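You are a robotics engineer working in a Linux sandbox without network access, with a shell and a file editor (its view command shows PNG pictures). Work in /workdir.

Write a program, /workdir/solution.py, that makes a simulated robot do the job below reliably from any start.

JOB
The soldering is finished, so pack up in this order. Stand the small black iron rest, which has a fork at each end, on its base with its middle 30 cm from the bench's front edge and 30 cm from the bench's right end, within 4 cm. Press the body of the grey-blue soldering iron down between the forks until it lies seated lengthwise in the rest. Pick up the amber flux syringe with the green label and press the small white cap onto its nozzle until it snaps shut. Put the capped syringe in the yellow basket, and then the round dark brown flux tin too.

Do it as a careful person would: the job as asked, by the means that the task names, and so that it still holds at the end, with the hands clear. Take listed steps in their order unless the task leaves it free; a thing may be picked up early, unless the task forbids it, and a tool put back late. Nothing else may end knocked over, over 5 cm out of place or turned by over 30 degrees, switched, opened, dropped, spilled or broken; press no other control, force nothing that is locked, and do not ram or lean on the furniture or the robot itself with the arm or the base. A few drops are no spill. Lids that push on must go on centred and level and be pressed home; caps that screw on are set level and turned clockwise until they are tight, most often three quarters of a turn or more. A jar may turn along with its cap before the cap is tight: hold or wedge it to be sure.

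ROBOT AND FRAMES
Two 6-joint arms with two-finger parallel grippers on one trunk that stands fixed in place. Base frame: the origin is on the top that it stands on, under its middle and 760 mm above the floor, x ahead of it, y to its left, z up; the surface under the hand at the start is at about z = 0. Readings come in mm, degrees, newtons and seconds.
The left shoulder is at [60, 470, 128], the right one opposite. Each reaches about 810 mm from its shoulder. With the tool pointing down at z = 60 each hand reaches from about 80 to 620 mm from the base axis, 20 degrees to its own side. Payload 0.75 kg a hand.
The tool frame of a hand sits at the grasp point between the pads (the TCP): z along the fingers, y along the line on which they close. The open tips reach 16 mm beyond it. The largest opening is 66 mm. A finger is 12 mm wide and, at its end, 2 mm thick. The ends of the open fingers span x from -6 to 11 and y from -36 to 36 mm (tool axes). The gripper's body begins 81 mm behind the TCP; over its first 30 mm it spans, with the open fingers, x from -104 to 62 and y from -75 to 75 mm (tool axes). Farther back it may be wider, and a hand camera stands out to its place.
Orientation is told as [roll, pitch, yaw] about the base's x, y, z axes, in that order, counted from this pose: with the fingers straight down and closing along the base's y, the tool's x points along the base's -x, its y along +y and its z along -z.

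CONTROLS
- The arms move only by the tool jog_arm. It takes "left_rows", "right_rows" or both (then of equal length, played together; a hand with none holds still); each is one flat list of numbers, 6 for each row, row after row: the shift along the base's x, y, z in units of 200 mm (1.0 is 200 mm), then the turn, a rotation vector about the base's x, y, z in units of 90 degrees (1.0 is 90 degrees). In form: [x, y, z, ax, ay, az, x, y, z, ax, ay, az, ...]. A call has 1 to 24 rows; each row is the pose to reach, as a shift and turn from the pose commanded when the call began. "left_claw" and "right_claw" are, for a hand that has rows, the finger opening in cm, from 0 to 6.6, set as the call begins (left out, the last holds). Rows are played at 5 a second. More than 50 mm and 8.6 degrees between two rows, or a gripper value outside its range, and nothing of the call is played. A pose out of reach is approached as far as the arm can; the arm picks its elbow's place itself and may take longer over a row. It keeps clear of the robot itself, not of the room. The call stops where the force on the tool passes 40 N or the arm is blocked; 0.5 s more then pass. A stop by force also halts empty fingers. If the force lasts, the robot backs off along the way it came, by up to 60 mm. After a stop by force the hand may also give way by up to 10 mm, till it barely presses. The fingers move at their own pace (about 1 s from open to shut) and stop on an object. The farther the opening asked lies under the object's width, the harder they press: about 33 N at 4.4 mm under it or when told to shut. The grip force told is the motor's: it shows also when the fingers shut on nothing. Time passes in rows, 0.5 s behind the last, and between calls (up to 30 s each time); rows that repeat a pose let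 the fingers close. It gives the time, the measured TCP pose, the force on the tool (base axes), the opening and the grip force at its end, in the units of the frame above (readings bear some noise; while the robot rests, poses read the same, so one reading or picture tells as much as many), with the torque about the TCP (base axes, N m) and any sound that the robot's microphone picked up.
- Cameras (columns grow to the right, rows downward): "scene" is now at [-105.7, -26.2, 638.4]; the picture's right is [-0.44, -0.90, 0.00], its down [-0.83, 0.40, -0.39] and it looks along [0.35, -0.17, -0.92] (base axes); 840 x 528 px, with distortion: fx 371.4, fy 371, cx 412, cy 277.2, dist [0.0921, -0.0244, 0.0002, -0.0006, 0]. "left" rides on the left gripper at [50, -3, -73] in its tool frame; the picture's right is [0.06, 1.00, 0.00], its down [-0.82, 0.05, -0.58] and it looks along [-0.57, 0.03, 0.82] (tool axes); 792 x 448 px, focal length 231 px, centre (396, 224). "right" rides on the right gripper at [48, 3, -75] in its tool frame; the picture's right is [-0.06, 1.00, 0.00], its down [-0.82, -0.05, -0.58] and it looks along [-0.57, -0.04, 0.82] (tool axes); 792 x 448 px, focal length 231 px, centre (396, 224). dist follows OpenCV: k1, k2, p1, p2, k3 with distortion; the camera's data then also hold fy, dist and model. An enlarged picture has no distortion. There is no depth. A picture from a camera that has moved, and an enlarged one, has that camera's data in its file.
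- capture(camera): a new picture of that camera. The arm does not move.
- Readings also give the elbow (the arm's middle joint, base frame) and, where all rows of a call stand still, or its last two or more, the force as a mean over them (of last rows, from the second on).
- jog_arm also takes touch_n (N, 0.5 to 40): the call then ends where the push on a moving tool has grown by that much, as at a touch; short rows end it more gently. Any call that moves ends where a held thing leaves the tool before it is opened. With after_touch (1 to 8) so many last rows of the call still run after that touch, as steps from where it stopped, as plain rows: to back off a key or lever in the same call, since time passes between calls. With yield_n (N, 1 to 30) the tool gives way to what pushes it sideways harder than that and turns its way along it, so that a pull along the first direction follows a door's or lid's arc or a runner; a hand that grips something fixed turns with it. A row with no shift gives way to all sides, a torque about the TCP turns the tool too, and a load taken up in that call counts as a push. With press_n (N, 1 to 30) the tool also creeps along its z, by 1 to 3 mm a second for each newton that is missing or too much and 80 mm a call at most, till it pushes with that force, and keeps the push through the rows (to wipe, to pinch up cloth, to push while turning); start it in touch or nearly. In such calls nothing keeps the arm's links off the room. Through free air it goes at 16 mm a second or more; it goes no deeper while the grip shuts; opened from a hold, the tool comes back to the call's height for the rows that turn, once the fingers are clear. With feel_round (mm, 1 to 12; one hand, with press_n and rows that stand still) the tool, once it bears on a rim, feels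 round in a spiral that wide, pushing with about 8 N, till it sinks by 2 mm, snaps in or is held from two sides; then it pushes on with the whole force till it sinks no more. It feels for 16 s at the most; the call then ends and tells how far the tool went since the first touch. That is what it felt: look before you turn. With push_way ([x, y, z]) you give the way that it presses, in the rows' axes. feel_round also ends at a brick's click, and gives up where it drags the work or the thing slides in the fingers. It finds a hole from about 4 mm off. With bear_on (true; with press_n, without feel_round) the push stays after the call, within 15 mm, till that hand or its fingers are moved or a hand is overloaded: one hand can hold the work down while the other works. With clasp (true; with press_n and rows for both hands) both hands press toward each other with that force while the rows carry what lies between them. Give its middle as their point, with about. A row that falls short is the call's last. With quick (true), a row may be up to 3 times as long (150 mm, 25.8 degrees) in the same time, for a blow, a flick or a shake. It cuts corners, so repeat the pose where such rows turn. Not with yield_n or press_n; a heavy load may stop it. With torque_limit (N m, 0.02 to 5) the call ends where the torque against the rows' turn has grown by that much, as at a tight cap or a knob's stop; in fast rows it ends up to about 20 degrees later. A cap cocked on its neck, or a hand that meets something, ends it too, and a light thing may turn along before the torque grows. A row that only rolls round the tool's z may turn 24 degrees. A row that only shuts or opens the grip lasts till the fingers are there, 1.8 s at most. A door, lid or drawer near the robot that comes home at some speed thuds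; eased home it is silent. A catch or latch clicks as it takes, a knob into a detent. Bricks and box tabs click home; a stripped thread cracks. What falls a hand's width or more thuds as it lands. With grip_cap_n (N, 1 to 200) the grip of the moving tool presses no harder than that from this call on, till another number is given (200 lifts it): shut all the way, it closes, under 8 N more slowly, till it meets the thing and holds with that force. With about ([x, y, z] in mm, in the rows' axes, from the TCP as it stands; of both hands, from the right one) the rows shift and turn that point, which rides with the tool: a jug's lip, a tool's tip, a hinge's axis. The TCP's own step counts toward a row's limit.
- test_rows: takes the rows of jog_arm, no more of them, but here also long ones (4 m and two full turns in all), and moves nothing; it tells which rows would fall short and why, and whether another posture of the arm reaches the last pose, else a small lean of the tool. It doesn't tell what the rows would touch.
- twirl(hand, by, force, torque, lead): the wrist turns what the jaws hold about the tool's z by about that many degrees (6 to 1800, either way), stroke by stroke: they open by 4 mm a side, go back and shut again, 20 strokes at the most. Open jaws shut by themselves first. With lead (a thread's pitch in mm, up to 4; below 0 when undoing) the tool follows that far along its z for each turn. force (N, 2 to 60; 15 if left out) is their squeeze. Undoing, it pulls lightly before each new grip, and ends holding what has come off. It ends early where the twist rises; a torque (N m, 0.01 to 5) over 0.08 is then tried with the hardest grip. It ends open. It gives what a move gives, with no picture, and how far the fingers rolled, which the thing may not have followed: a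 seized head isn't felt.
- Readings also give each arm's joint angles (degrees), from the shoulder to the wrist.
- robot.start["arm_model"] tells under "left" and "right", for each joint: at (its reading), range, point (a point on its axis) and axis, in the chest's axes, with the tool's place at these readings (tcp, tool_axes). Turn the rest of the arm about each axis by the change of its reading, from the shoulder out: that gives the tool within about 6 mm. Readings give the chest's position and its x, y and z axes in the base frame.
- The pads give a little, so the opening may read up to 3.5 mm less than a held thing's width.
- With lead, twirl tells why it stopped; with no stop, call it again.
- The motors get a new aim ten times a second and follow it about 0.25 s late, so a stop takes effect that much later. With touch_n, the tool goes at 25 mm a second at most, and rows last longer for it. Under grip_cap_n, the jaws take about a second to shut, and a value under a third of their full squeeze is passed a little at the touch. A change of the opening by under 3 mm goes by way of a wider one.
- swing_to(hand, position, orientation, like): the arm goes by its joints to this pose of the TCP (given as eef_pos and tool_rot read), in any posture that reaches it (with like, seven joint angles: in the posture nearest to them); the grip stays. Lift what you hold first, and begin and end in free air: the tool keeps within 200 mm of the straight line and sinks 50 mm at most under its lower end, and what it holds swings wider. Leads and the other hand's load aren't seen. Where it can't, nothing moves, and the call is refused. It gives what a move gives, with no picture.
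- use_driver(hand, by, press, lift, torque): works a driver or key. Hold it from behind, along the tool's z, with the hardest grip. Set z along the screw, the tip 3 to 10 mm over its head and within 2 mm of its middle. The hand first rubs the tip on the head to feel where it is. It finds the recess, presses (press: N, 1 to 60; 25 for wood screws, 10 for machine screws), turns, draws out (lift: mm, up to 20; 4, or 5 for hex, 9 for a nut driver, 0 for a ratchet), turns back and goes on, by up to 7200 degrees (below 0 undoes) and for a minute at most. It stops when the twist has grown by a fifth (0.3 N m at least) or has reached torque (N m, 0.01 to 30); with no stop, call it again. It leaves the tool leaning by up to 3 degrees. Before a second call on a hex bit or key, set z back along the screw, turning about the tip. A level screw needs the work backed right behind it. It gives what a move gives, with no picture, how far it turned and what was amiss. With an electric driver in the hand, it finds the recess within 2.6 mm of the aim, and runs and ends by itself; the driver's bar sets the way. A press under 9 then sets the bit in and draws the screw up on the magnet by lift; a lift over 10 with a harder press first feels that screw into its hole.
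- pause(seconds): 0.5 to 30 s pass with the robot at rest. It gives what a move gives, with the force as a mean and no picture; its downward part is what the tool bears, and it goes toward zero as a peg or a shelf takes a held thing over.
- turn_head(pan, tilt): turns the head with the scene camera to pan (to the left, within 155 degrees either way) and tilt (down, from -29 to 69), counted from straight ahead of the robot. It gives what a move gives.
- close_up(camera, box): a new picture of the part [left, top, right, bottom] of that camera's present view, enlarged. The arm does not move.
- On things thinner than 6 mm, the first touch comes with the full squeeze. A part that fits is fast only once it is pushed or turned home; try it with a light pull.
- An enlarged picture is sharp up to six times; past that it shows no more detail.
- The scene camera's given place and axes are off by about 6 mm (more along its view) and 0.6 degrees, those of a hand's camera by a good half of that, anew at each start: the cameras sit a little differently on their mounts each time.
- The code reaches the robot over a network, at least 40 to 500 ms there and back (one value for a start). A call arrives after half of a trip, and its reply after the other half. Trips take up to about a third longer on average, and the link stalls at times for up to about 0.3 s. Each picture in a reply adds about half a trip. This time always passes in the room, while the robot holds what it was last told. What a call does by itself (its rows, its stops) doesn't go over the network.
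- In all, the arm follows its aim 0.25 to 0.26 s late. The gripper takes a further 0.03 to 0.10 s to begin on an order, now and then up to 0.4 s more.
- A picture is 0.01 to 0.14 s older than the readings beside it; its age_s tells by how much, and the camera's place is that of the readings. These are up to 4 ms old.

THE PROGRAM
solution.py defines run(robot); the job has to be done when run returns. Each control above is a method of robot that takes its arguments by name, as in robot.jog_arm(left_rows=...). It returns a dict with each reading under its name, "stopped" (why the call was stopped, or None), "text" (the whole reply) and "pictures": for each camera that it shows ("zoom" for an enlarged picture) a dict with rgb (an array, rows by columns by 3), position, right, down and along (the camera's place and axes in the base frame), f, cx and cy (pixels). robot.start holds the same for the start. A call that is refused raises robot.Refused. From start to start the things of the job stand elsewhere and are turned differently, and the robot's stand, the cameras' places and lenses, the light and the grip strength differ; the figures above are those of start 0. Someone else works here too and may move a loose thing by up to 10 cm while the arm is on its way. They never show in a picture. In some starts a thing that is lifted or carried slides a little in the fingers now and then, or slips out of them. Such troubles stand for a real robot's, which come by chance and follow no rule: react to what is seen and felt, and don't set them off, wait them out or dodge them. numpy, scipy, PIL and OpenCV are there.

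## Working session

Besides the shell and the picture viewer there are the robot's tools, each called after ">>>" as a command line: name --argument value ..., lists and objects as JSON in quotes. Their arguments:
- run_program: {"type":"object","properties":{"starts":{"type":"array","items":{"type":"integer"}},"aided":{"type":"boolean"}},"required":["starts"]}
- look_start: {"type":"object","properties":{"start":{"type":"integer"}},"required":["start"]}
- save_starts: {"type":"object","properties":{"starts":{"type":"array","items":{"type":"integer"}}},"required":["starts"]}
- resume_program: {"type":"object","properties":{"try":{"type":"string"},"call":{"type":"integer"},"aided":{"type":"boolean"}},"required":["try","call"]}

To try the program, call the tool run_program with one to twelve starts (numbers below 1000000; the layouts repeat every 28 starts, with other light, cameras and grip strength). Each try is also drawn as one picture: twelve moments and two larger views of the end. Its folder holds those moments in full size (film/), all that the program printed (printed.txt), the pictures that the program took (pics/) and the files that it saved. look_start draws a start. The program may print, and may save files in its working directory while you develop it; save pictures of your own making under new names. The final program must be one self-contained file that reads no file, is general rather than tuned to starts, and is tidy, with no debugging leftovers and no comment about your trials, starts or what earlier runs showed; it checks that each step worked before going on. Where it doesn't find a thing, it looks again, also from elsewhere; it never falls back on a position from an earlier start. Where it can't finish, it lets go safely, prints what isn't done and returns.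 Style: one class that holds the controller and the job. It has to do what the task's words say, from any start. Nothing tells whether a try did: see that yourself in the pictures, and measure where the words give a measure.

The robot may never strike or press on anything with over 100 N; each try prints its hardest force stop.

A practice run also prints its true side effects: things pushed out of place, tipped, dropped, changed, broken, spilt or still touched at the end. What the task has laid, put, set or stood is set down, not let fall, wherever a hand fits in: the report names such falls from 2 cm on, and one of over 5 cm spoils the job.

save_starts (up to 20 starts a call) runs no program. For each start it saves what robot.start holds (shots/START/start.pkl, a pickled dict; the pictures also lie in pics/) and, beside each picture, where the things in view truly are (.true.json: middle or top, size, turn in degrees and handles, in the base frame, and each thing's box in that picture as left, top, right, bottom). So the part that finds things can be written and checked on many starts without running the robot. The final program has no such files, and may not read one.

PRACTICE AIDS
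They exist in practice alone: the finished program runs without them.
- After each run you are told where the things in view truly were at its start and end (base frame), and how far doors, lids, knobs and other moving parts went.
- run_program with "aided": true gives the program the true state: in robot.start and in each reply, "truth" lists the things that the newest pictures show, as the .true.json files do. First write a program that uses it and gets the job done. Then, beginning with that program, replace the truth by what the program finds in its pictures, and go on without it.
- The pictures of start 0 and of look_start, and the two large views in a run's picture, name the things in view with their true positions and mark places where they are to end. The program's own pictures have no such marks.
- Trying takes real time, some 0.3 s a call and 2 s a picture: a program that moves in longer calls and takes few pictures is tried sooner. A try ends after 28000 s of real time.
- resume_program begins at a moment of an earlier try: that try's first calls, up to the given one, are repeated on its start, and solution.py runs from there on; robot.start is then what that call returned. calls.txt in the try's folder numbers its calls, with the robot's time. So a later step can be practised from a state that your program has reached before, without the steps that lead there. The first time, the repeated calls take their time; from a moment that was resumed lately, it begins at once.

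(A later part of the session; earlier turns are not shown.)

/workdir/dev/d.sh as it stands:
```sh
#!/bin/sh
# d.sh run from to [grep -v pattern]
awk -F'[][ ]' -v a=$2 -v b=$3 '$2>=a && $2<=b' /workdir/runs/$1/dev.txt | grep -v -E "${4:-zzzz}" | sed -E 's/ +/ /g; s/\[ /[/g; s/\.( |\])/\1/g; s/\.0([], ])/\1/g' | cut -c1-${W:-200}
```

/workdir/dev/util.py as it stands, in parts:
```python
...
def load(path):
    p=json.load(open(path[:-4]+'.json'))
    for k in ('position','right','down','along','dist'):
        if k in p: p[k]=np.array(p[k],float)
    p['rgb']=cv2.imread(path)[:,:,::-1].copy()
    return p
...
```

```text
start 35: the program ran to its end; ended at 483 s after 209 calls; force stops 0; side effects: none; picture: runs/023_start35/film.png
truly, at the start (base frame, mm): soldering iron rest middle [346.0, -171.0, 14.0], turned 83.0 degrees; cordless soldering iron middle [-9.0, -247.0, 9.0], turned -106.0 degrees; iron rest top [347.0, -165.0, 18.0], turned 83.0 degrees; flux syringe middle [121.0, -166.0, 9.0], turned -81.0 degrees; yellow basket middle [275.0, 120.0, 47.0], turned -90.0 degrees; burnt flux tin middle [52.0, -96.0, 5.0], turned 156.0 degrees; yellow tester screwdriver middle [408.0, 471.0, 9.0], turned 40.0 degrees; power bank button middle [364.0, -395.0, 19.0], slid to -0.0 (shut 0.0, open 2.0); green precision screwdriver middle [475.0, 421.0, 10.0], turned -6.0 degrees; yellow precision screwdriver middle [471.0, 465.0, 10.0], turned -156.0 degrees; black SIM tray middle [461.0, 480.0, 3.0], turned 118.0 degrees; charging board middle [280.0, -370.0, 3.0], turned -90.0 degrees; charger power button middle [427.0, -282.0, 25.0], slid to -0.0 (shut 0.0, open 2.0); thin grey flex strip middle [470.0, 400.0, 3.0], turned -16.0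 degrees; blue rear housing middle [426.0, 590.0, 10.0], turned 48.0 degrees; silver SIM tray middle [512.0, 437.0, 3.0], turned -134.0 degrees
truly, at the end (base frame, mm): soldering iron rest middle [233.0, -220.0, 14.0], turned 67.0 degrees; repair bench top [294.0, 117.0, 0.0], turned -90.0 degrees; cordless soldering iron middle [234.0, -215.0, 27.0], turned 68.0 degrees; iron rest top [235.0, -215.0, 18.0], turned 67.0 degrees; flux syringe middle [271.0, 148.0, 14.0], turned -120.0 degrees; yellow basket middle [275.0, 120.0, 47.0], turned -90.0 degrees; burnt flux tin middle [263.0, 186.0, 37.0], turned -17.0 degrees; soldering iron power button middle [208.0, -278.0, 36.0], slid to -0.0 (shut 0.0, open 2.0); charging board middle [280.0, -370.0, 3.0], turned -90.0 degrees; red opened phone middle [260.0, 300.0, 4.0], turned 0.0 degrees; long tweezers middle [294.0, 196.0, 98.0], turned -91.0 degrees; power bank button middle [364.0, -395.0, 19.0], slid to -0.0 (shut 0.0, open 2.0); yellow tester screwdriver middle [408.0, 471.0, 9.0], turned 40.0 degrees; dark rubber block middle [277.0, 115.0, 101.0], turned -88.0 degrees; blue pry tool middle [244.0, 147.0, 9.0], turned -93.0 degrees; charger power button middle [427.0, -282.0, 25.0], slid to -0.0 (shut 0.0, open 2.0)
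truly, parts that move: power bank button slides from 0 (shut) to 2 (open) mm: -0 at the start, -0 to -0 on the way, -0 at the end; charger power button slides from 0 (shut) to 2 (open) mm: -0 at the start, -0 to -0 on the way, -0 at the end; soldering iron power button slides from 0 (shut) to 2 (open) mm: -0 at the start, -0 to -0 on the way, -0 at the end; hot plate dial turns from -50 (shut) to 50 (open) degrees: -50 at the start, -50 to -50 on the way, -50 at the end; charger lid turns from 0 (shut) to 105 (open) degrees: -0 at the start, -0 to -0 on the way, -0 at the end; hot plate power button slides from 0 (shut) to 2 (open) mm: -0 at the start, -0 to -0 on the way, -0 at the end

start 37: the program ran to its end; ended at 467 s after 211 calls; force stops 0; side effects: none; picture: runs/023_start37/film.png
truly, at the start (base frame, mm): soldering iron rest middle [291.0, -154.0, 14.0], turned -70.0 degrees; cordless soldering iron middle [50.0, -263.0, 9.0], turned 108.0 degrees; iron rest top [293.0, -160.0, 18.0], turned -70.0 degrees; flux syringe middle [121.0, -166.0, 9.0], turned -81.0 degrees; yellow basket middle [274.0, 120.0, 47.0], turned -90.0 degrees; burnt flux tin middle [93.0, 63.0, 5.0], turned 83.0 degrees; power bank button middle [364.0, -395.0, 19.0], slid to -0.0 (shut 0.0, open 2.0); yellow tester screwdriver middle [408.0, 471.0, 9.0], turned 40.0 degrees; green precision screwdriver middle [475.0, 421.0, 10.0], turned -6.0 degrees; yellow precision screwdriver middle [471.0, 465.0, 10.0], turned -156.0 degrees; black SIM tray middle [461.0, 480.0, 3.0], turned 118.0 degrees; charging board middle [280.0, -370.0, 3.0], turned -90.0 degrees; thin grey flex strip middle [470.0, 400.0, 3.0], turned -16.0 degrees; wireless power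 bank middle [445.0, -370.0, 9.0], turned -90.0 degrees; blue rear housing middle [426.0, 590.0, 10.0], turned 48.0 degrees; charger power button middle [427.0, -282.0, 25.0], slid to -0.0 (shut 0.0, open 2.0)
truly, at the end (base frame, mm): soldering iron rest middle [236.0, -220.0, 14.0], turned -71.0 degrees; repair bench top [294.0, 118.0, 0.0], turned -90.0 degrees; cordless soldering iron middle [238.0, -232.0, 27.0], turned -71.0 degrees; iron rest top [238.0, -225.0, 18.0], turned -71.0 degrees; flux syringe middle [271.0, 147.0, 16.0], turned -123.0 degrees; yellow basket middle [275.0, 120.0, 47.0], turned -90.0 degrees; burnt flux tin middle [279.0, 188.0, 21.0], turned 76.0 degrees; charging board middle [280.0, -370.0, 3.0], turned -90.0 degrees; red opened phone middle [260.0, 300.0, 4.0], turned 0.0 degrees; long tweezers middle [294.0, 196.0, 98.0], turned -91.0 degrees; power bank button middle [364.0, -395.0, 19.0], slid to -0.0 (shut 0.0, open 2.0); soldering iron power button middle [216.0, -168.0, 36.0], slid to -0.0 (shut 0.0, open 2.0); yellow tester screwdriver middle [408.0, 471.0, 9.0], turned 40.0 degrees; dark rubber block middle [278.0, 115.0, 101.0], turned -87.0 degrees; blue pry tool middle [249.0, 146.0, 9.0], turned -88.0 degrees; charger power button middle [427.0, -282.0, 25.0], slid to -0.0 (shut 0.0, open 2.0)
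truly, parts that move: power bank button slides from 0 (shut) to 2 (open) mm: -0 at the start, -0 to -0 on the way, -0 at the end; charger power button slides from 0 (shut) to 2 (open) mm: -0 at the start, -0 to -0 on the way, -0 at the end; soldering iron power button slides from 0 (shut) to 2 (open) mm: -0 at the start, -0 to -0 on the way, -0 at the end; hot plate dial turns from -50 (shut) to 50 (open) degrees: -50 at the start, -50 to -50 on the way, -50 at the end; charger lid turns from 0 (shut) to 105 (open) degrees: -0 at the start, -0 to -0 on the way, -0 at the end; hot plate power button slides from 0 (shut) to 2 (open) mm: -0 at the start, -0 to -0 on the way, -0 at the end; left phone screw turns from 0 (shut) to 1080 (open) degrees: 1080 at the start, 1080 to 1080 on the way, 1080 at the end

start 38: the program ran to its end; ended at 494 s after 243 calls; force stops 0; side effects: none; picture: runs/023_start38/film.png
truly, at the start (base frame, mm): soldering iron rest middle [350.0, -171.0, 14.0], turned 70.0 degrees; repair bench top [294.0, 118.0, 0.0], turned -90.0 degrees; cordless soldering iron middle [-7.0, -208.0, 9.0], turned 103.0 degrees; iron rest top [352.0, -165.0, 18.0], turned 70.0 degrees; flux syringe middle [121.0, -166.0, 9.0], turned -81.0 degrees; yellow basket middle [274.0, 120.0, 47.0], turned -90.0 degrees; burnt flux tin middle [125.0, 84.0, 5.0], turned 52.0 degrees; power bank button middle [364.0, -395.0, 19.0], slid to -0.0 (shut 0.0, open 2.0); charger power button middle [427.0, -282.0, 25.0], slid to -0.0 (shut 0.0, open 2.0); charging board middle [280.0, -370.0, 3.0], turned -90.0 degrees; wireless power bank middle [445.0, -370.0, 9.0], turned -90.0 degrees; yellow tester screwdriver middle [408.0, 471.0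, 9.0], turned 40.0 degrees; charger lid middle [487.0, -249.0, 33.0], turned to -0.0 degrees (shut 0.0, open 105.0); battery charger middle [475.0, -250.0, 14.0], turned -90.0 degrees; green precision screwdriver middle [475.0, 421.0, 10.0], turned -6.0 degrees; battery charger plug middle [640.0, -330.0, 110.0], turned -90.0 degrees
truly, at the end (base frame, mm): soldering iron rest middle [235.0, -221.0, 14.0], turned 70.0 degrees; repair bench top [294.0, 118.0, 0.0], turned -90.0 degrees; cordless soldering iron middle [237.0, -212.0, 27.0], turned 70.0 degrees; iron rest top [237.0, -216.0, 18.0], turned 70.0 degrees; flux syringe middle [270.0, 150.0, 36.0], turned -166.0 degrees; yellow basket middle [275.0, 120.0, 47.0], turned -90.0 degrees; burnt flux tin middle [280.0, 191.0, 30.0], turned -158.0 degrees; soldering iron power button middle [214.0, -276.0, 36.0], slid to -0.0 (shut 0.0, open 2.0); charging board middle [280.0, -370.0, 3.0], turned -90.0 degrees; red opened phone middle [260.0, 300.0, 4.0], turned 0.0 degrees; long tweezers middle [294.0, 196.0, 98.0], turned -92.0 degrees; syringe cap middle [232.0, 139.0, 66.0], turned -75.0 degrees; yellow tester screwdriver middle [408.0, 471.0, 9.0], turned 40.0 degrees; dark rubber block middle [276.0, 116.0, 101.0], turned -87.0 degrees; charger power button middle [427.0, -282.0, 25.0], slid to -0.0 (shut 0.0, open 2.0); blue pry tool middle [255.0, 144.0, 9.0], turned -90.0 degrees
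truly, parts that move: power bank button slides from 0 (shut) to 2 (open) mm: -0 at the start, -0 to -0 on the way, -0 at the end; charger power button slides from 0 (shut) to 2 (open) mm: -0 at the start, -0 to -0 on the way, -0 at the end; charger lid turns from 0 (shut) to 105 (open) degrees: -0 at the start, -0 to -0 on the way, -0 at the end; left phone screw turns from 0 (shut) to 1080 (open) degrees: 1080 at the start, 1080 to 1080 on the way, 1080 at the end; soldering iron power button slides from 0 (shut) to 2 (open) mm: -0 at the start, -0 to -0 on the way, -0 at the end; hot plate dial turns from -50 (shut) to 50 (open) degrees: -50 at the start, -50 to -50 on the way, -50 at the end; hot plate power button slides from 0 (shut) to 2 (open) mm: -0 at the start, -0 to -0 on the way, -0 at the end
Looking again, because the load of the right hand has slipped

start 44: the program ran to its end; ended at 437 s after 206 calls; force stops 0; side effects: none; picture: runs/023_start44/film.png
truly, at the start (base frame, mm): soldering iron rest middle [379.0, -169.0, 14.0], turned -104.0 degrees; repair bench top [294.0, 67.0, 0.0], turned -90.0 degrees; cordless soldering iron middle [31.0, -301.0, 9.0], turned -76.0 degrees; iron rest top [378.0, -175.0, 18.0], turned -104.0 degrees; flux syringe middle [121.0, -216.0, 9.0], turned -81.0 degrees; yellow basket middle [275.0, 70.0, 47.0], turned -90.0 degrees; burnt flux tin middle [115.0, -62.0, 5.0], turned -54.0 degrees; yellow tester screwdriver middle [408.0, 421.0, 9.0], turned 40.0 degrees; charger power button middle [427.0, -332.0, 25.0], slid to -0.0 (shut 0.0, open 2.0); charging board middle [280.0, -420.0, 3.0], turned -90.0 degrees; blue rear housing middle [426.0, 540.0, 10.0], turned 48.0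 degrees; power bank button middle [364.0, -445.0, 19.0], slid to -0.0 (shut 0.0, open 2.0); charger lid middle [486.0, -299.0, 33.0], turned to -0.0 degrees (shut 0.0, open 105.0); black SIM tray middle [461.0, 430.0, 3.0], turned 118.0 degrees; syringe cap middle [220.0, -150.0, 6.0], turned -90.0 degrees; green precision screwdriver middle [475.0, 371.0, 10.0], turned -6.0 degrees
truly, at the end (base frame, mm): soldering iron rest middle [238.0, -269.0, 14.0], turned -105.0 degrees; repair bench top [294.0, 67.0, 0.0], turned -90.0 degrees; cordless soldering iron middle [235.0, -283.0, 27.0], turned -104.0 degrees; iron rest top [236.0, -275.0, 18.0], turned -105.0 degrees; flux syringe middle [270.0, 100.0, 37.0], turned -171.0 degrees; yellow basket middle [275.0, 70.0, 47.0], turned -90.0 degrees; burnt flux tin middle [285.0, 133.0, 29.0], turned -136.0 degrees; charging board middle [280.0, -420.0, 3.0], turned -90.0 degrees; soldering iron power button middle [251.0, -217.0, 36.0], slid to -0.0 (shut 0.0, open 2.0); red opened phone middle [260.0, 250.0, 4.0], turned 0.0 degrees; power bank button middle [364.0, -445.0, 19.0], slid to -0.0 (shut 0.0, open 2.0); yellow tester screwdriver middle [408.0, 421.0, 9.0], turned 40.0 degrees; long tweezers middle [294.0, 146.0, 98.0], turned -92.0 degrees; charger power button middle [427.0, -332.0, 25.0], slid to -0.0 (shut 0.0, open 2.0); wireless power bank middle [445.0, -420.0, 9.0], turned -90.0 degrees; green precision screwdriver middle [475.0, 371.0, 10.0], turned -6.0 degrees
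truly, parts that move: charger power button slides from 0 (shut) to 2 (open) mm: -0 at the start, -0 to -0 on the way, -0 at the end; power bank button slides from 0 (shut) to 2 (open) mm: -0 at the start, -0 to -0 on the way, -0 at the end; charger lid turns from 0 (shut) to 105 (open) degrees: -0 at the start, -0 to -0 on the way, -0 at the end; right phone screw turns from 0 (shut) to 1080 (open) degrees: 1080 at the start, 1080 to 1080 on the way, 1080 at the end; soldering iron power button slides from 0 (shut) to 2 (open) mm: -0 at the start, -0 to -0 on the way, -0 at the end; hot plate dial turns from -50 (shut) to 50 (open) degrees: -50 at the start, -50 to -50 on the way, -50 at the end; hot plate power button slides from 0 (shut) to 2 (open) mm: -0 at the start, -0 to -0 on the way, -0 at the end

start 46: the program ran to its end; ended at 590 s after 285 calls; force stops 0; side effects: none; picture: runs/023_start46/film.png
truly, at the start (base frame, mm): soldering iron rest middle [352.0, -129.0, 14.0], turned 148.0 degrees; repair bench top [294.0, 117.0, 0.0], turned -90.0 degrees; cordless soldering iron middle [22.0, -292.0, 9.0], turned -167.0 degrees; iron rest top [347.0, -126.0, 18.0], turned 148.0 degrees; flux syringe middle [121.0, -166.0, 9.0], turned -81.0 degrees; yellow basket middle [275.0, 120.0, 47.0], turned -90.0 degrees; burnt flux tin middle [116.0, 50.0, 5.0], turned -77.0 degrees; yellow tester screwdriver middle [408.0, 471.0, 9.0], turned 40.0 degrees; power bank button middle [364.0, -395.0, 19.0], slid to -0.0 (shut 0.0, open 2.0); charging board middle [280.0, -370.0, 3.0], turned -90.0 degrees; charger power button middle [427.0, -282.0, 25.0], slid to -0.0 (shut 0.0, open 2.0); green precision screwdriver middle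 [475.0, 421.0, 10.0], turned -6.0 degrees; black SIM tray middle [461.0, 480.0, 3.0], turned 118.0 degrees; long tweezers middle [294.0, 196.0, 98.0], turned -92.0 degrees; blue rear housing middle [426.0, 590.0, 10.0], turned 48.0 degrees; red opened phone middle [260.0, 300.0, 4.0], turned 0.0 degrees
truly, at the end (base frame, mm): soldering iron rest middle [237.0, -222.0, 14.0], turned -160.0 degrees; repair bench top [294.0, 117.0, 0.0], turned -90.0 degrees; cordless soldering iron middle [226.0, -225.0, 27.0], turned -160.0 degrees; iron rest top [231.0, -224.0, 18.0], turned -160.0 degrees; flux syringe middle [268.0, 156.0, 37.0], turned -171.0 degrees; yellow basket middle [273.0, 124.0, 47.0], turned -89.0 degrees; burnt flux tin middle [282.0, 187.0, 30.0], turned 173.0 degrees; red opened phone middle [260.0, 300.0, 4.0], turned 0.0 degrees; charging board middle [280.0, -370.0, 3.0], turned -90.0 degrees; long tweezers middle [291.0, 200.0, 98.0], turned -91.0 degrees; power bank button middle [364.0, -395.0, 19.0], slid to -0.0 (shut 0.0, open 2.0); soldering iron power button middle [289.0, -202.0, 36.0], slid to -0.0 (shut 0.0, open 2.0); syringe cap middle [230.0, 150.0, 68.0], turned 98.0 degrees; yellow tester screwdriver middle [408.0, 471.0, 9.0], turned 40.0 degrees; dark rubber block middle [274.0, 120.0, 101.0], turned -86.0 degrees; blue pry tool middle [248.0, 146.0, 9.0], turned -83.0 degrees
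truly, parts that move: power bank button slides from 0 (shut) to 2 (open) mm: -0 at the start, -0 to -0 on the way, -0 at the end; charger power button slides from 0 (shut) to 2 (open) mm: -0 at the start, -0 to -0 on the way, -0 at the end; charger lid turns from 0 (shut) to 105 (open) degrees: -0 at the start, -0 to -0 on the way, -0 at the end; left phone screw turns from 0 (shut) to 1080 (open) degrees: 1080 at the start, 1080 to 1080 on the way, 1080 at the end; soldering iron power button slides from 0 (shut) to 2 (open) mm: -0 at the start, -0 to -0 on the way, -0 at the end; hot plate dial turns from -50 (shut) to 50 (open) degrees: -50 at the start, -50 to -50 on the way, -50 at the end; hot plate power button slides from 0 (shut) to 2 (open) mm: -0 at the start, -0 to -0 on the way, -0 at the end
Looking again, because the rest is not where it was
Looking again, because the right arm was stopped: stopped in row 10 (right hand): the held thing left the tool; the commanded pose is now the measured one
```

```bash
cd /workdir; cp -r src old/src_e; W=170 dev/d.sh 023_start29 54 112 'register' | head -50
```

```text
[54 t84] TROUBLE the iron is not where it was
[54 t84] fit place iron q (0.1,) at [58 -269 8] moved [0 0 0 0 0 0] err [-49.1 75.6 -0.5] tilt 0
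[55 t86] slide right [-1.8 0.1 -0.6] left [-0.2 0.3 0.6 0.3 0 0.1] F [1.9, -9.6, -1.5] 
[56 t88] slide left [1.8 -4 -1.9] left [0.6 2 0.1 0.3 -0.1 -0.1] F [-7, 5.6, -4.6] 
[57 t93] travel right [230 -360 178.2] rpy[-180 0 -147] q [33 -29 124 0 85 -0] left [2 -2 1.5 0.8 -0.5 -0.1]
[59 t93] fit spot True basket q (0.56, 0.56, 0.51) at [268 121 0] err [-7.3 1.1 0 ] tilt 0
[61 t93] fit spot True syringe q (0.76, 0.76, 0.56) at [121 -165 9] err [-0 1.5 0 ] tilt 90
[63 t93] fit spot True rest q (0.56, 0.74, 0.62) at [237 -221 0] err [0.4 1.1 0 ] tilt 0
[65 t93] fit spot True iron q (0.51, 0.74, 0.74) at [107 -344 8] err [0.1 1.2 -0.5] tilt 0
[67 t93] fit spot True tin q (0.73, 0.76, 0.76) at [189 -49 5] err [0.8 1.1 0 ] tilt 0
[69 t93] fit spot True cap q (0.86, 0.86, 0.78) at [221 -99 6] err [0.8 1.2 0 ] tilt 0
[70 t106] claw right 33 -> 33.4 0 at [229.3 -357.4 179.3]
[71 t111] travel right [98.7 -336.7 54.1] rpy[156 -15 -39.7] q [77 -10 139 -2 79 -59] left [-0.8 1.3 -2.1 -0.4 -0.6 0.8]
[72 t111] fit place iron q (0.75,) at [107 -344 7] moved [-0.5 -0.6 -1.3 -0.1 0.1 0.3] err [-0.3 0.7 -1.8] tilt 0
[73 t114] slide right [-1.5 1.3 -26.7] left [-0.2 2 0.5 0.2 -0.1 -0 ] F [-0.4, -0.8, 4.9] 
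[74 t114] fit place iron q (0.77,) at [107 -345 7] moved [0 -0.1 0.1 -0.1 0.1 -0.2] err [-0.3 0.5 -1.7] tilt 0
[75 t117] slide right [-0.1 1.9 -21.2] left [2.2 -2 -1.6 -0.3 -0.4 -0.1] F [0.4, 2, 6.3] 
[76 t119] slide right [2.2 -2 -1.6] left [2.1 -2 -0.8 -0.4 -0.2 -0 ] F [-1.5, 8.9, 16.6] 
[77 t121] slide right [2.1 -2 -0.8] left [2 -2 -0.7 -0.4 -0.2 0.1] F [-8.5, 6.5, 20.8] 
[78 t122] slide right [2 -2 -0.7] left [1.8 -2.1 -0.5 -0.5 -0.5 -0 ] F [-10, 7.9, 26.6] 
[79 t124] claw right 0 -> 23.3 33.1 at [100.3 -336.9 7.3]
[80 t126] TROUBLE the load of the right hand has slipped
[81 t127] claw right 30 -> 30.4 0.1 at [102.2 -341 27.6]
[82 t130] slide right [-3.5 4.2 26.4] left [-0.5 -5.4 -2.5 -0.9 0.1 0 ] F [1.7, -1.2, -10] 
[83 t135] travel right [230 -360 178.2] rpy[-180 0 -147] q [33 -29 124 0 85 -0] left [-0.4 -0.6 1.7 0.9 -0.3 -0.2]
[85 t135] fit spot True basket q (0.55, 0.56, 0.51) at [268 121 0] err [-7.2 0.9 0 ] tilt 0
[87 t135] fit confirm False iron q (0.23,)
[89 t135] fit spot True syringe q (0.77, 0.77, 0.55) at [121 -165 9] err [-0.1 1.4 0 ] tilt 90
[91 t135] fit spot True rest q (0.55, 0.75, 0.63) at [237 -221 0] err [0.4 1.1 0 ] tilt 0
[93 t135] fit spot True iron q (0.61, 0.86, 0.8) at [106 -354 8] err [0.2 1 -0.5] tilt 0
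[95 t135] fit spot True tin q (0.73, 0.76, 0.76) at [189 -49 5] err [0.8 1.2 0 ] tilt 0
[97 t135] fit spot True cap q (0.86, 0.86, 0.79) at [221 -99 6] err [0.9 1.3 0 ] tilt 0
[97 t135] TROUBLE there is no way to take the iron
[98 t149] slide right [-0.4 -0.6 1.7] left [-0.2 -1 -0.7 -0.3 0.1 0.2] F [9, 6.7, 5.7] 
[100 t149] fit spot True basket q (0.55, 0.55, 0.51) at [268 121 0] err [-7.3 1 0 ] tilt 0
[102 t149] fit confirm True iron q (0.8,) at [106 -354 8] moved [0 -0 0 0 0 0] err [0.2 1 -0.5] tilt 0
[104 t149] fit confirm True rest q (0.74,) at [237 -221 0] moved [-0 -0 0 0 0 0] err [0.4 1.1 0 ] tilt 0
[106 t149] fit spot True syringe q (0.77, 0.77, 0.56) at [121 -165 9] err [-0.1 1.4 0 ] tilt 90
[108 t149] fit spot True tin q (0.75, 0.76, 0.76) at [189 -49 5] err [0.7 1.1 0 ] tilt 0
[110 t149] fit spot True cap q (0.86, 0.86, 0.78) at [221 -99 6] err [0.8 1.3 0 ] tilt 0
[110 t149] TROUBLE there is no way to take the iron
[112 t149] fit spot True basket q (0.55, 0.56, 0.56) at [274 121 0] err [-0.8 0.9 0 ] tilt 0
```

```bash
cd /workdir && for s in 39 41 42 38 46 5; do echo == $s; W=150 dev/d.sh 023_start$s 0 999 'register|TEXT' | grep -B2 -E "TROUBLE" | grep -v '^--'; done
```

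```text
== 39
[61 t100] slide right [0 0 22] left [0 0.6 0.5 0.2 0.2 -0.1] F [-0.6, -0.5, -12.2] 
[62 t100] fit load iron q (0.83,) at [-84 -282 28] moved [0.2 -0 -0.2 0.6 -0.3 0.1] err [-1.2 0.6 -1.6] tilt 0
[63 t102] TROUBLE the load of the right hand has slipped
== 41
[42 t62] slide right [0 0 22] left [0.4 0.5 1.1 0.2 0.2 0.1] F [0.3, -0.5, -10.4] 
[43 t62] fit load rest q (0.75,) at [346 -104 21] moved [-0.6 -0.8 -0.1 -0.4 -0 -0 ] err [1.3 -1.4 0.2] tilt 0
[44 t66] TROUBLE the right arm was stopped: stopped in row 10 (right hand): the held thing left the tool; the commanded pose is now the measured one
== 42
[42 t75] slide right [0 0 22] left [1.5 -0.3 2.9 0.1 -0.5 -0.4] F [-1.3, 0.4, -11.4] 
[43 t75] fit load rest q (0.73,) at [343 -214 19] moved [0.5 -0.2 0.3 -0.1 0 0 ] err [1.2 -1.2 0.3] tilt 1
[44 t79] TROUBLE the right arm was stopped: stopped in row 10 (right hand): the held thing left the tool; the commanded pose is now the measured one
[61 t105] claw right 28 -> 28 0 at [231.6 -360.2 180.5]
[62 t110] travel right [260.7 -242.3 51.5] rpy[180 0 -80.1] q [49 -1 124 0 58 -51] left [-0.5 0.2 0.2 -0.8 -0.5 0.5]
[63 t110] TROUBLE the rest is not where it was
[83 t144] slide right [-1.2 0.3 -21 ] left [0.3 0.2 0.8 0.1 0 -0.1] F [2.1, 3.3, 6.1] 
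[84 t145] claw right 0 -> 7.5 31.6 at [303.8 -163.5 4.4]
[85 t148] TROUBLE the right arm was stopped: stopped in row 8 (right hand): the held thing left the tool; the commanded pose is now the measured one
[280 t622] yellow 2 13860 12802
[281 t627] travel left [230 360 178.2] rpy[180 0 147] q [33 -29 124 -0 85 -0] left [0.2 -1.7 -3.1 -0.4 0.2 0 ]
[281 t627] TROUBLE the tin is not seen in the basket
== 38
[39 t57] slide right [-0.6 -0.4 -23.5] left [0.2 -0.3 -0.1 -0.1 0.1 0.1] F [2, 2.5, 6.2] 
[40 t59] claw right 0 -> 7.6 24.5 at [360.1 -138 5.8]
[41 t61] TROUBLE the load of the right hand has slipped
== 46
[34 t49] claw right 28 -> 28.1 0.1 at [94.1 -247.2 151.2]
[35 t53] travel right [325.2 -111.5 51.5] rpy[-180 0 -121.9] q [54 23 89 0 68 -5] left [-0.1 -2.5 1 -0.6 0.1 0 ]
[36 t53] TROUBLE the rest is not where it was
[100 t172] slide right [0 0 22] left [1.7 -1 0.2 0.1 -0.4 -0.2] F [-0.9, 1.4, -10.5] 
[101 t172] fit load iron q (0.9,) at [37 -268 29] moved [-2.3 1 1.8 -0.1 0.3 -0.1] err [2.2 -1.4 -1.2] tilt 0
[103 t177] TROUBLE the right arm was stopped: stopped in row 10 (right hand): the held thing left the tool; the commanded pose is now the measured one
== 5
[223 t506] fit load tin q (0.71,) at [129 106 186] moved [1.3 2.7 1.2 1 -2.5 -0.7] err [1.7 1.9 2.7] tilt 103
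[223 t506] fit place basket q (0.61,) at [173 19 0] moved [-0.7 -0.8 2.1 -0.4 0.2 -0.2] err [-0.7 -0.6 0 ] tilt 0
[223 t506] TROUBLE there is no room for the tin in the basket
```

```bash
cd /workdir && cat > dev/t34.py <<'EOF'
import pickle
for s,a,b in ((29,78,81),(39,59,64),(38,39,42),(46,98,104),(41,41,45),(42,84,86)):
    log=pickle.load(open(f'runs/023_start{s}/log.pkl','rb'))
    print(s,[(i,round(log[i]['state']['time'],1),log[i]['state']['right_width'],len(log[i]['kw'].get('right_rows',[]))//6) for i in range(a,b)])
EOF
python dev/t34.py; W=150 dev/d.sh 023_start38 41 62 'register|slide' | grep -E "rest|claw"; W=150 dev/d.sh 023_start39 63 80 'register|slide' | grep -E "iron|claw";  W=150 dev/d.sh 023_start46 102 120 'register|slide' | grep -E "iron|claw"
```

```text
29 [(78, 122.4, 31.9, 6), (79, 123.8, 23.3, 3), (80, 126.0, 19.4, 8)]
39 [(59, 95.5, 33.6, 8), (60, 97.0, 19.2, 3), (61, 99.5, 19.2, 8), (62, 99.5, 19.2, 0), (63, 102.3, 0.0, 6)]
38 [(39, 57.0, 28.1, 8), (40, 58.7, 7.6, 3), (41, 60.9, 0.0, 8)]
46 [(98, 167.6, 33.0, 6), (99, 169.3, 19.1, 3), (100, 171.5, 19.1, 8), (101, 171.5, 19.1, 0), (102, 174.6, 19.1, 6), (103, 177.2, 0.0, 15)]
41 [(41, 59.9, 7.6, 3), (42, 62.1, 7.6, 8), (43, 62.1, 7.6, 0), (44, 66.0, 0.0, 12)]
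42 [(84, 145.4, 7.5, 3), (85, 148.2, 0.0, 8)]
[42 t62] claw right 15 -> 15.1 0.1 at [360.7 -137.9 28.5]
[51 t70] fit spot True rest q (0.88, 0.88, 0.68) at [349 -170 0] err [-0.2 0.2 0 ] tilt 0
[58 t82] claw right 28 -> 28.1 0 at [228.6 -361.8 177.4]
[60 t86] fit place rest q (0.78,) at [348 -170 -0] moved [-0.4 -0.4 -0.4 -0.1 0.1 -0 ] err [-0.6 -0.2 -0.4] tilt 0
[62 t89] fit place rest q (0.8,) at [349 -170 -0] moved [0.2 0.2 0.2 -0.1 0 -0 ] err [-0.3 -0 -0.1] tilt 0
[64 t104] claw right 26 -> 26.1 0.1 at [-81.4 -290.5 48.7]
[71 t113] fit confirm False iron q (0.28,)
[77 t113] fit spot True iron q (0.52, 0.82, 0.82) at [-92 -286 8] err [-0.5 -0.2 -0.5] tilt 0
[104 t179] claw right 26 -> 26.1 0.1 at [168 -209.5 47.5]
[110 t185] fit confirm False iron q (0.28,)
[116 t185] fit spot True iron q (0.55, 0.77, 0.63) at [101 -206 8] err [1.5 0.2 -0.5] tilt 0
```

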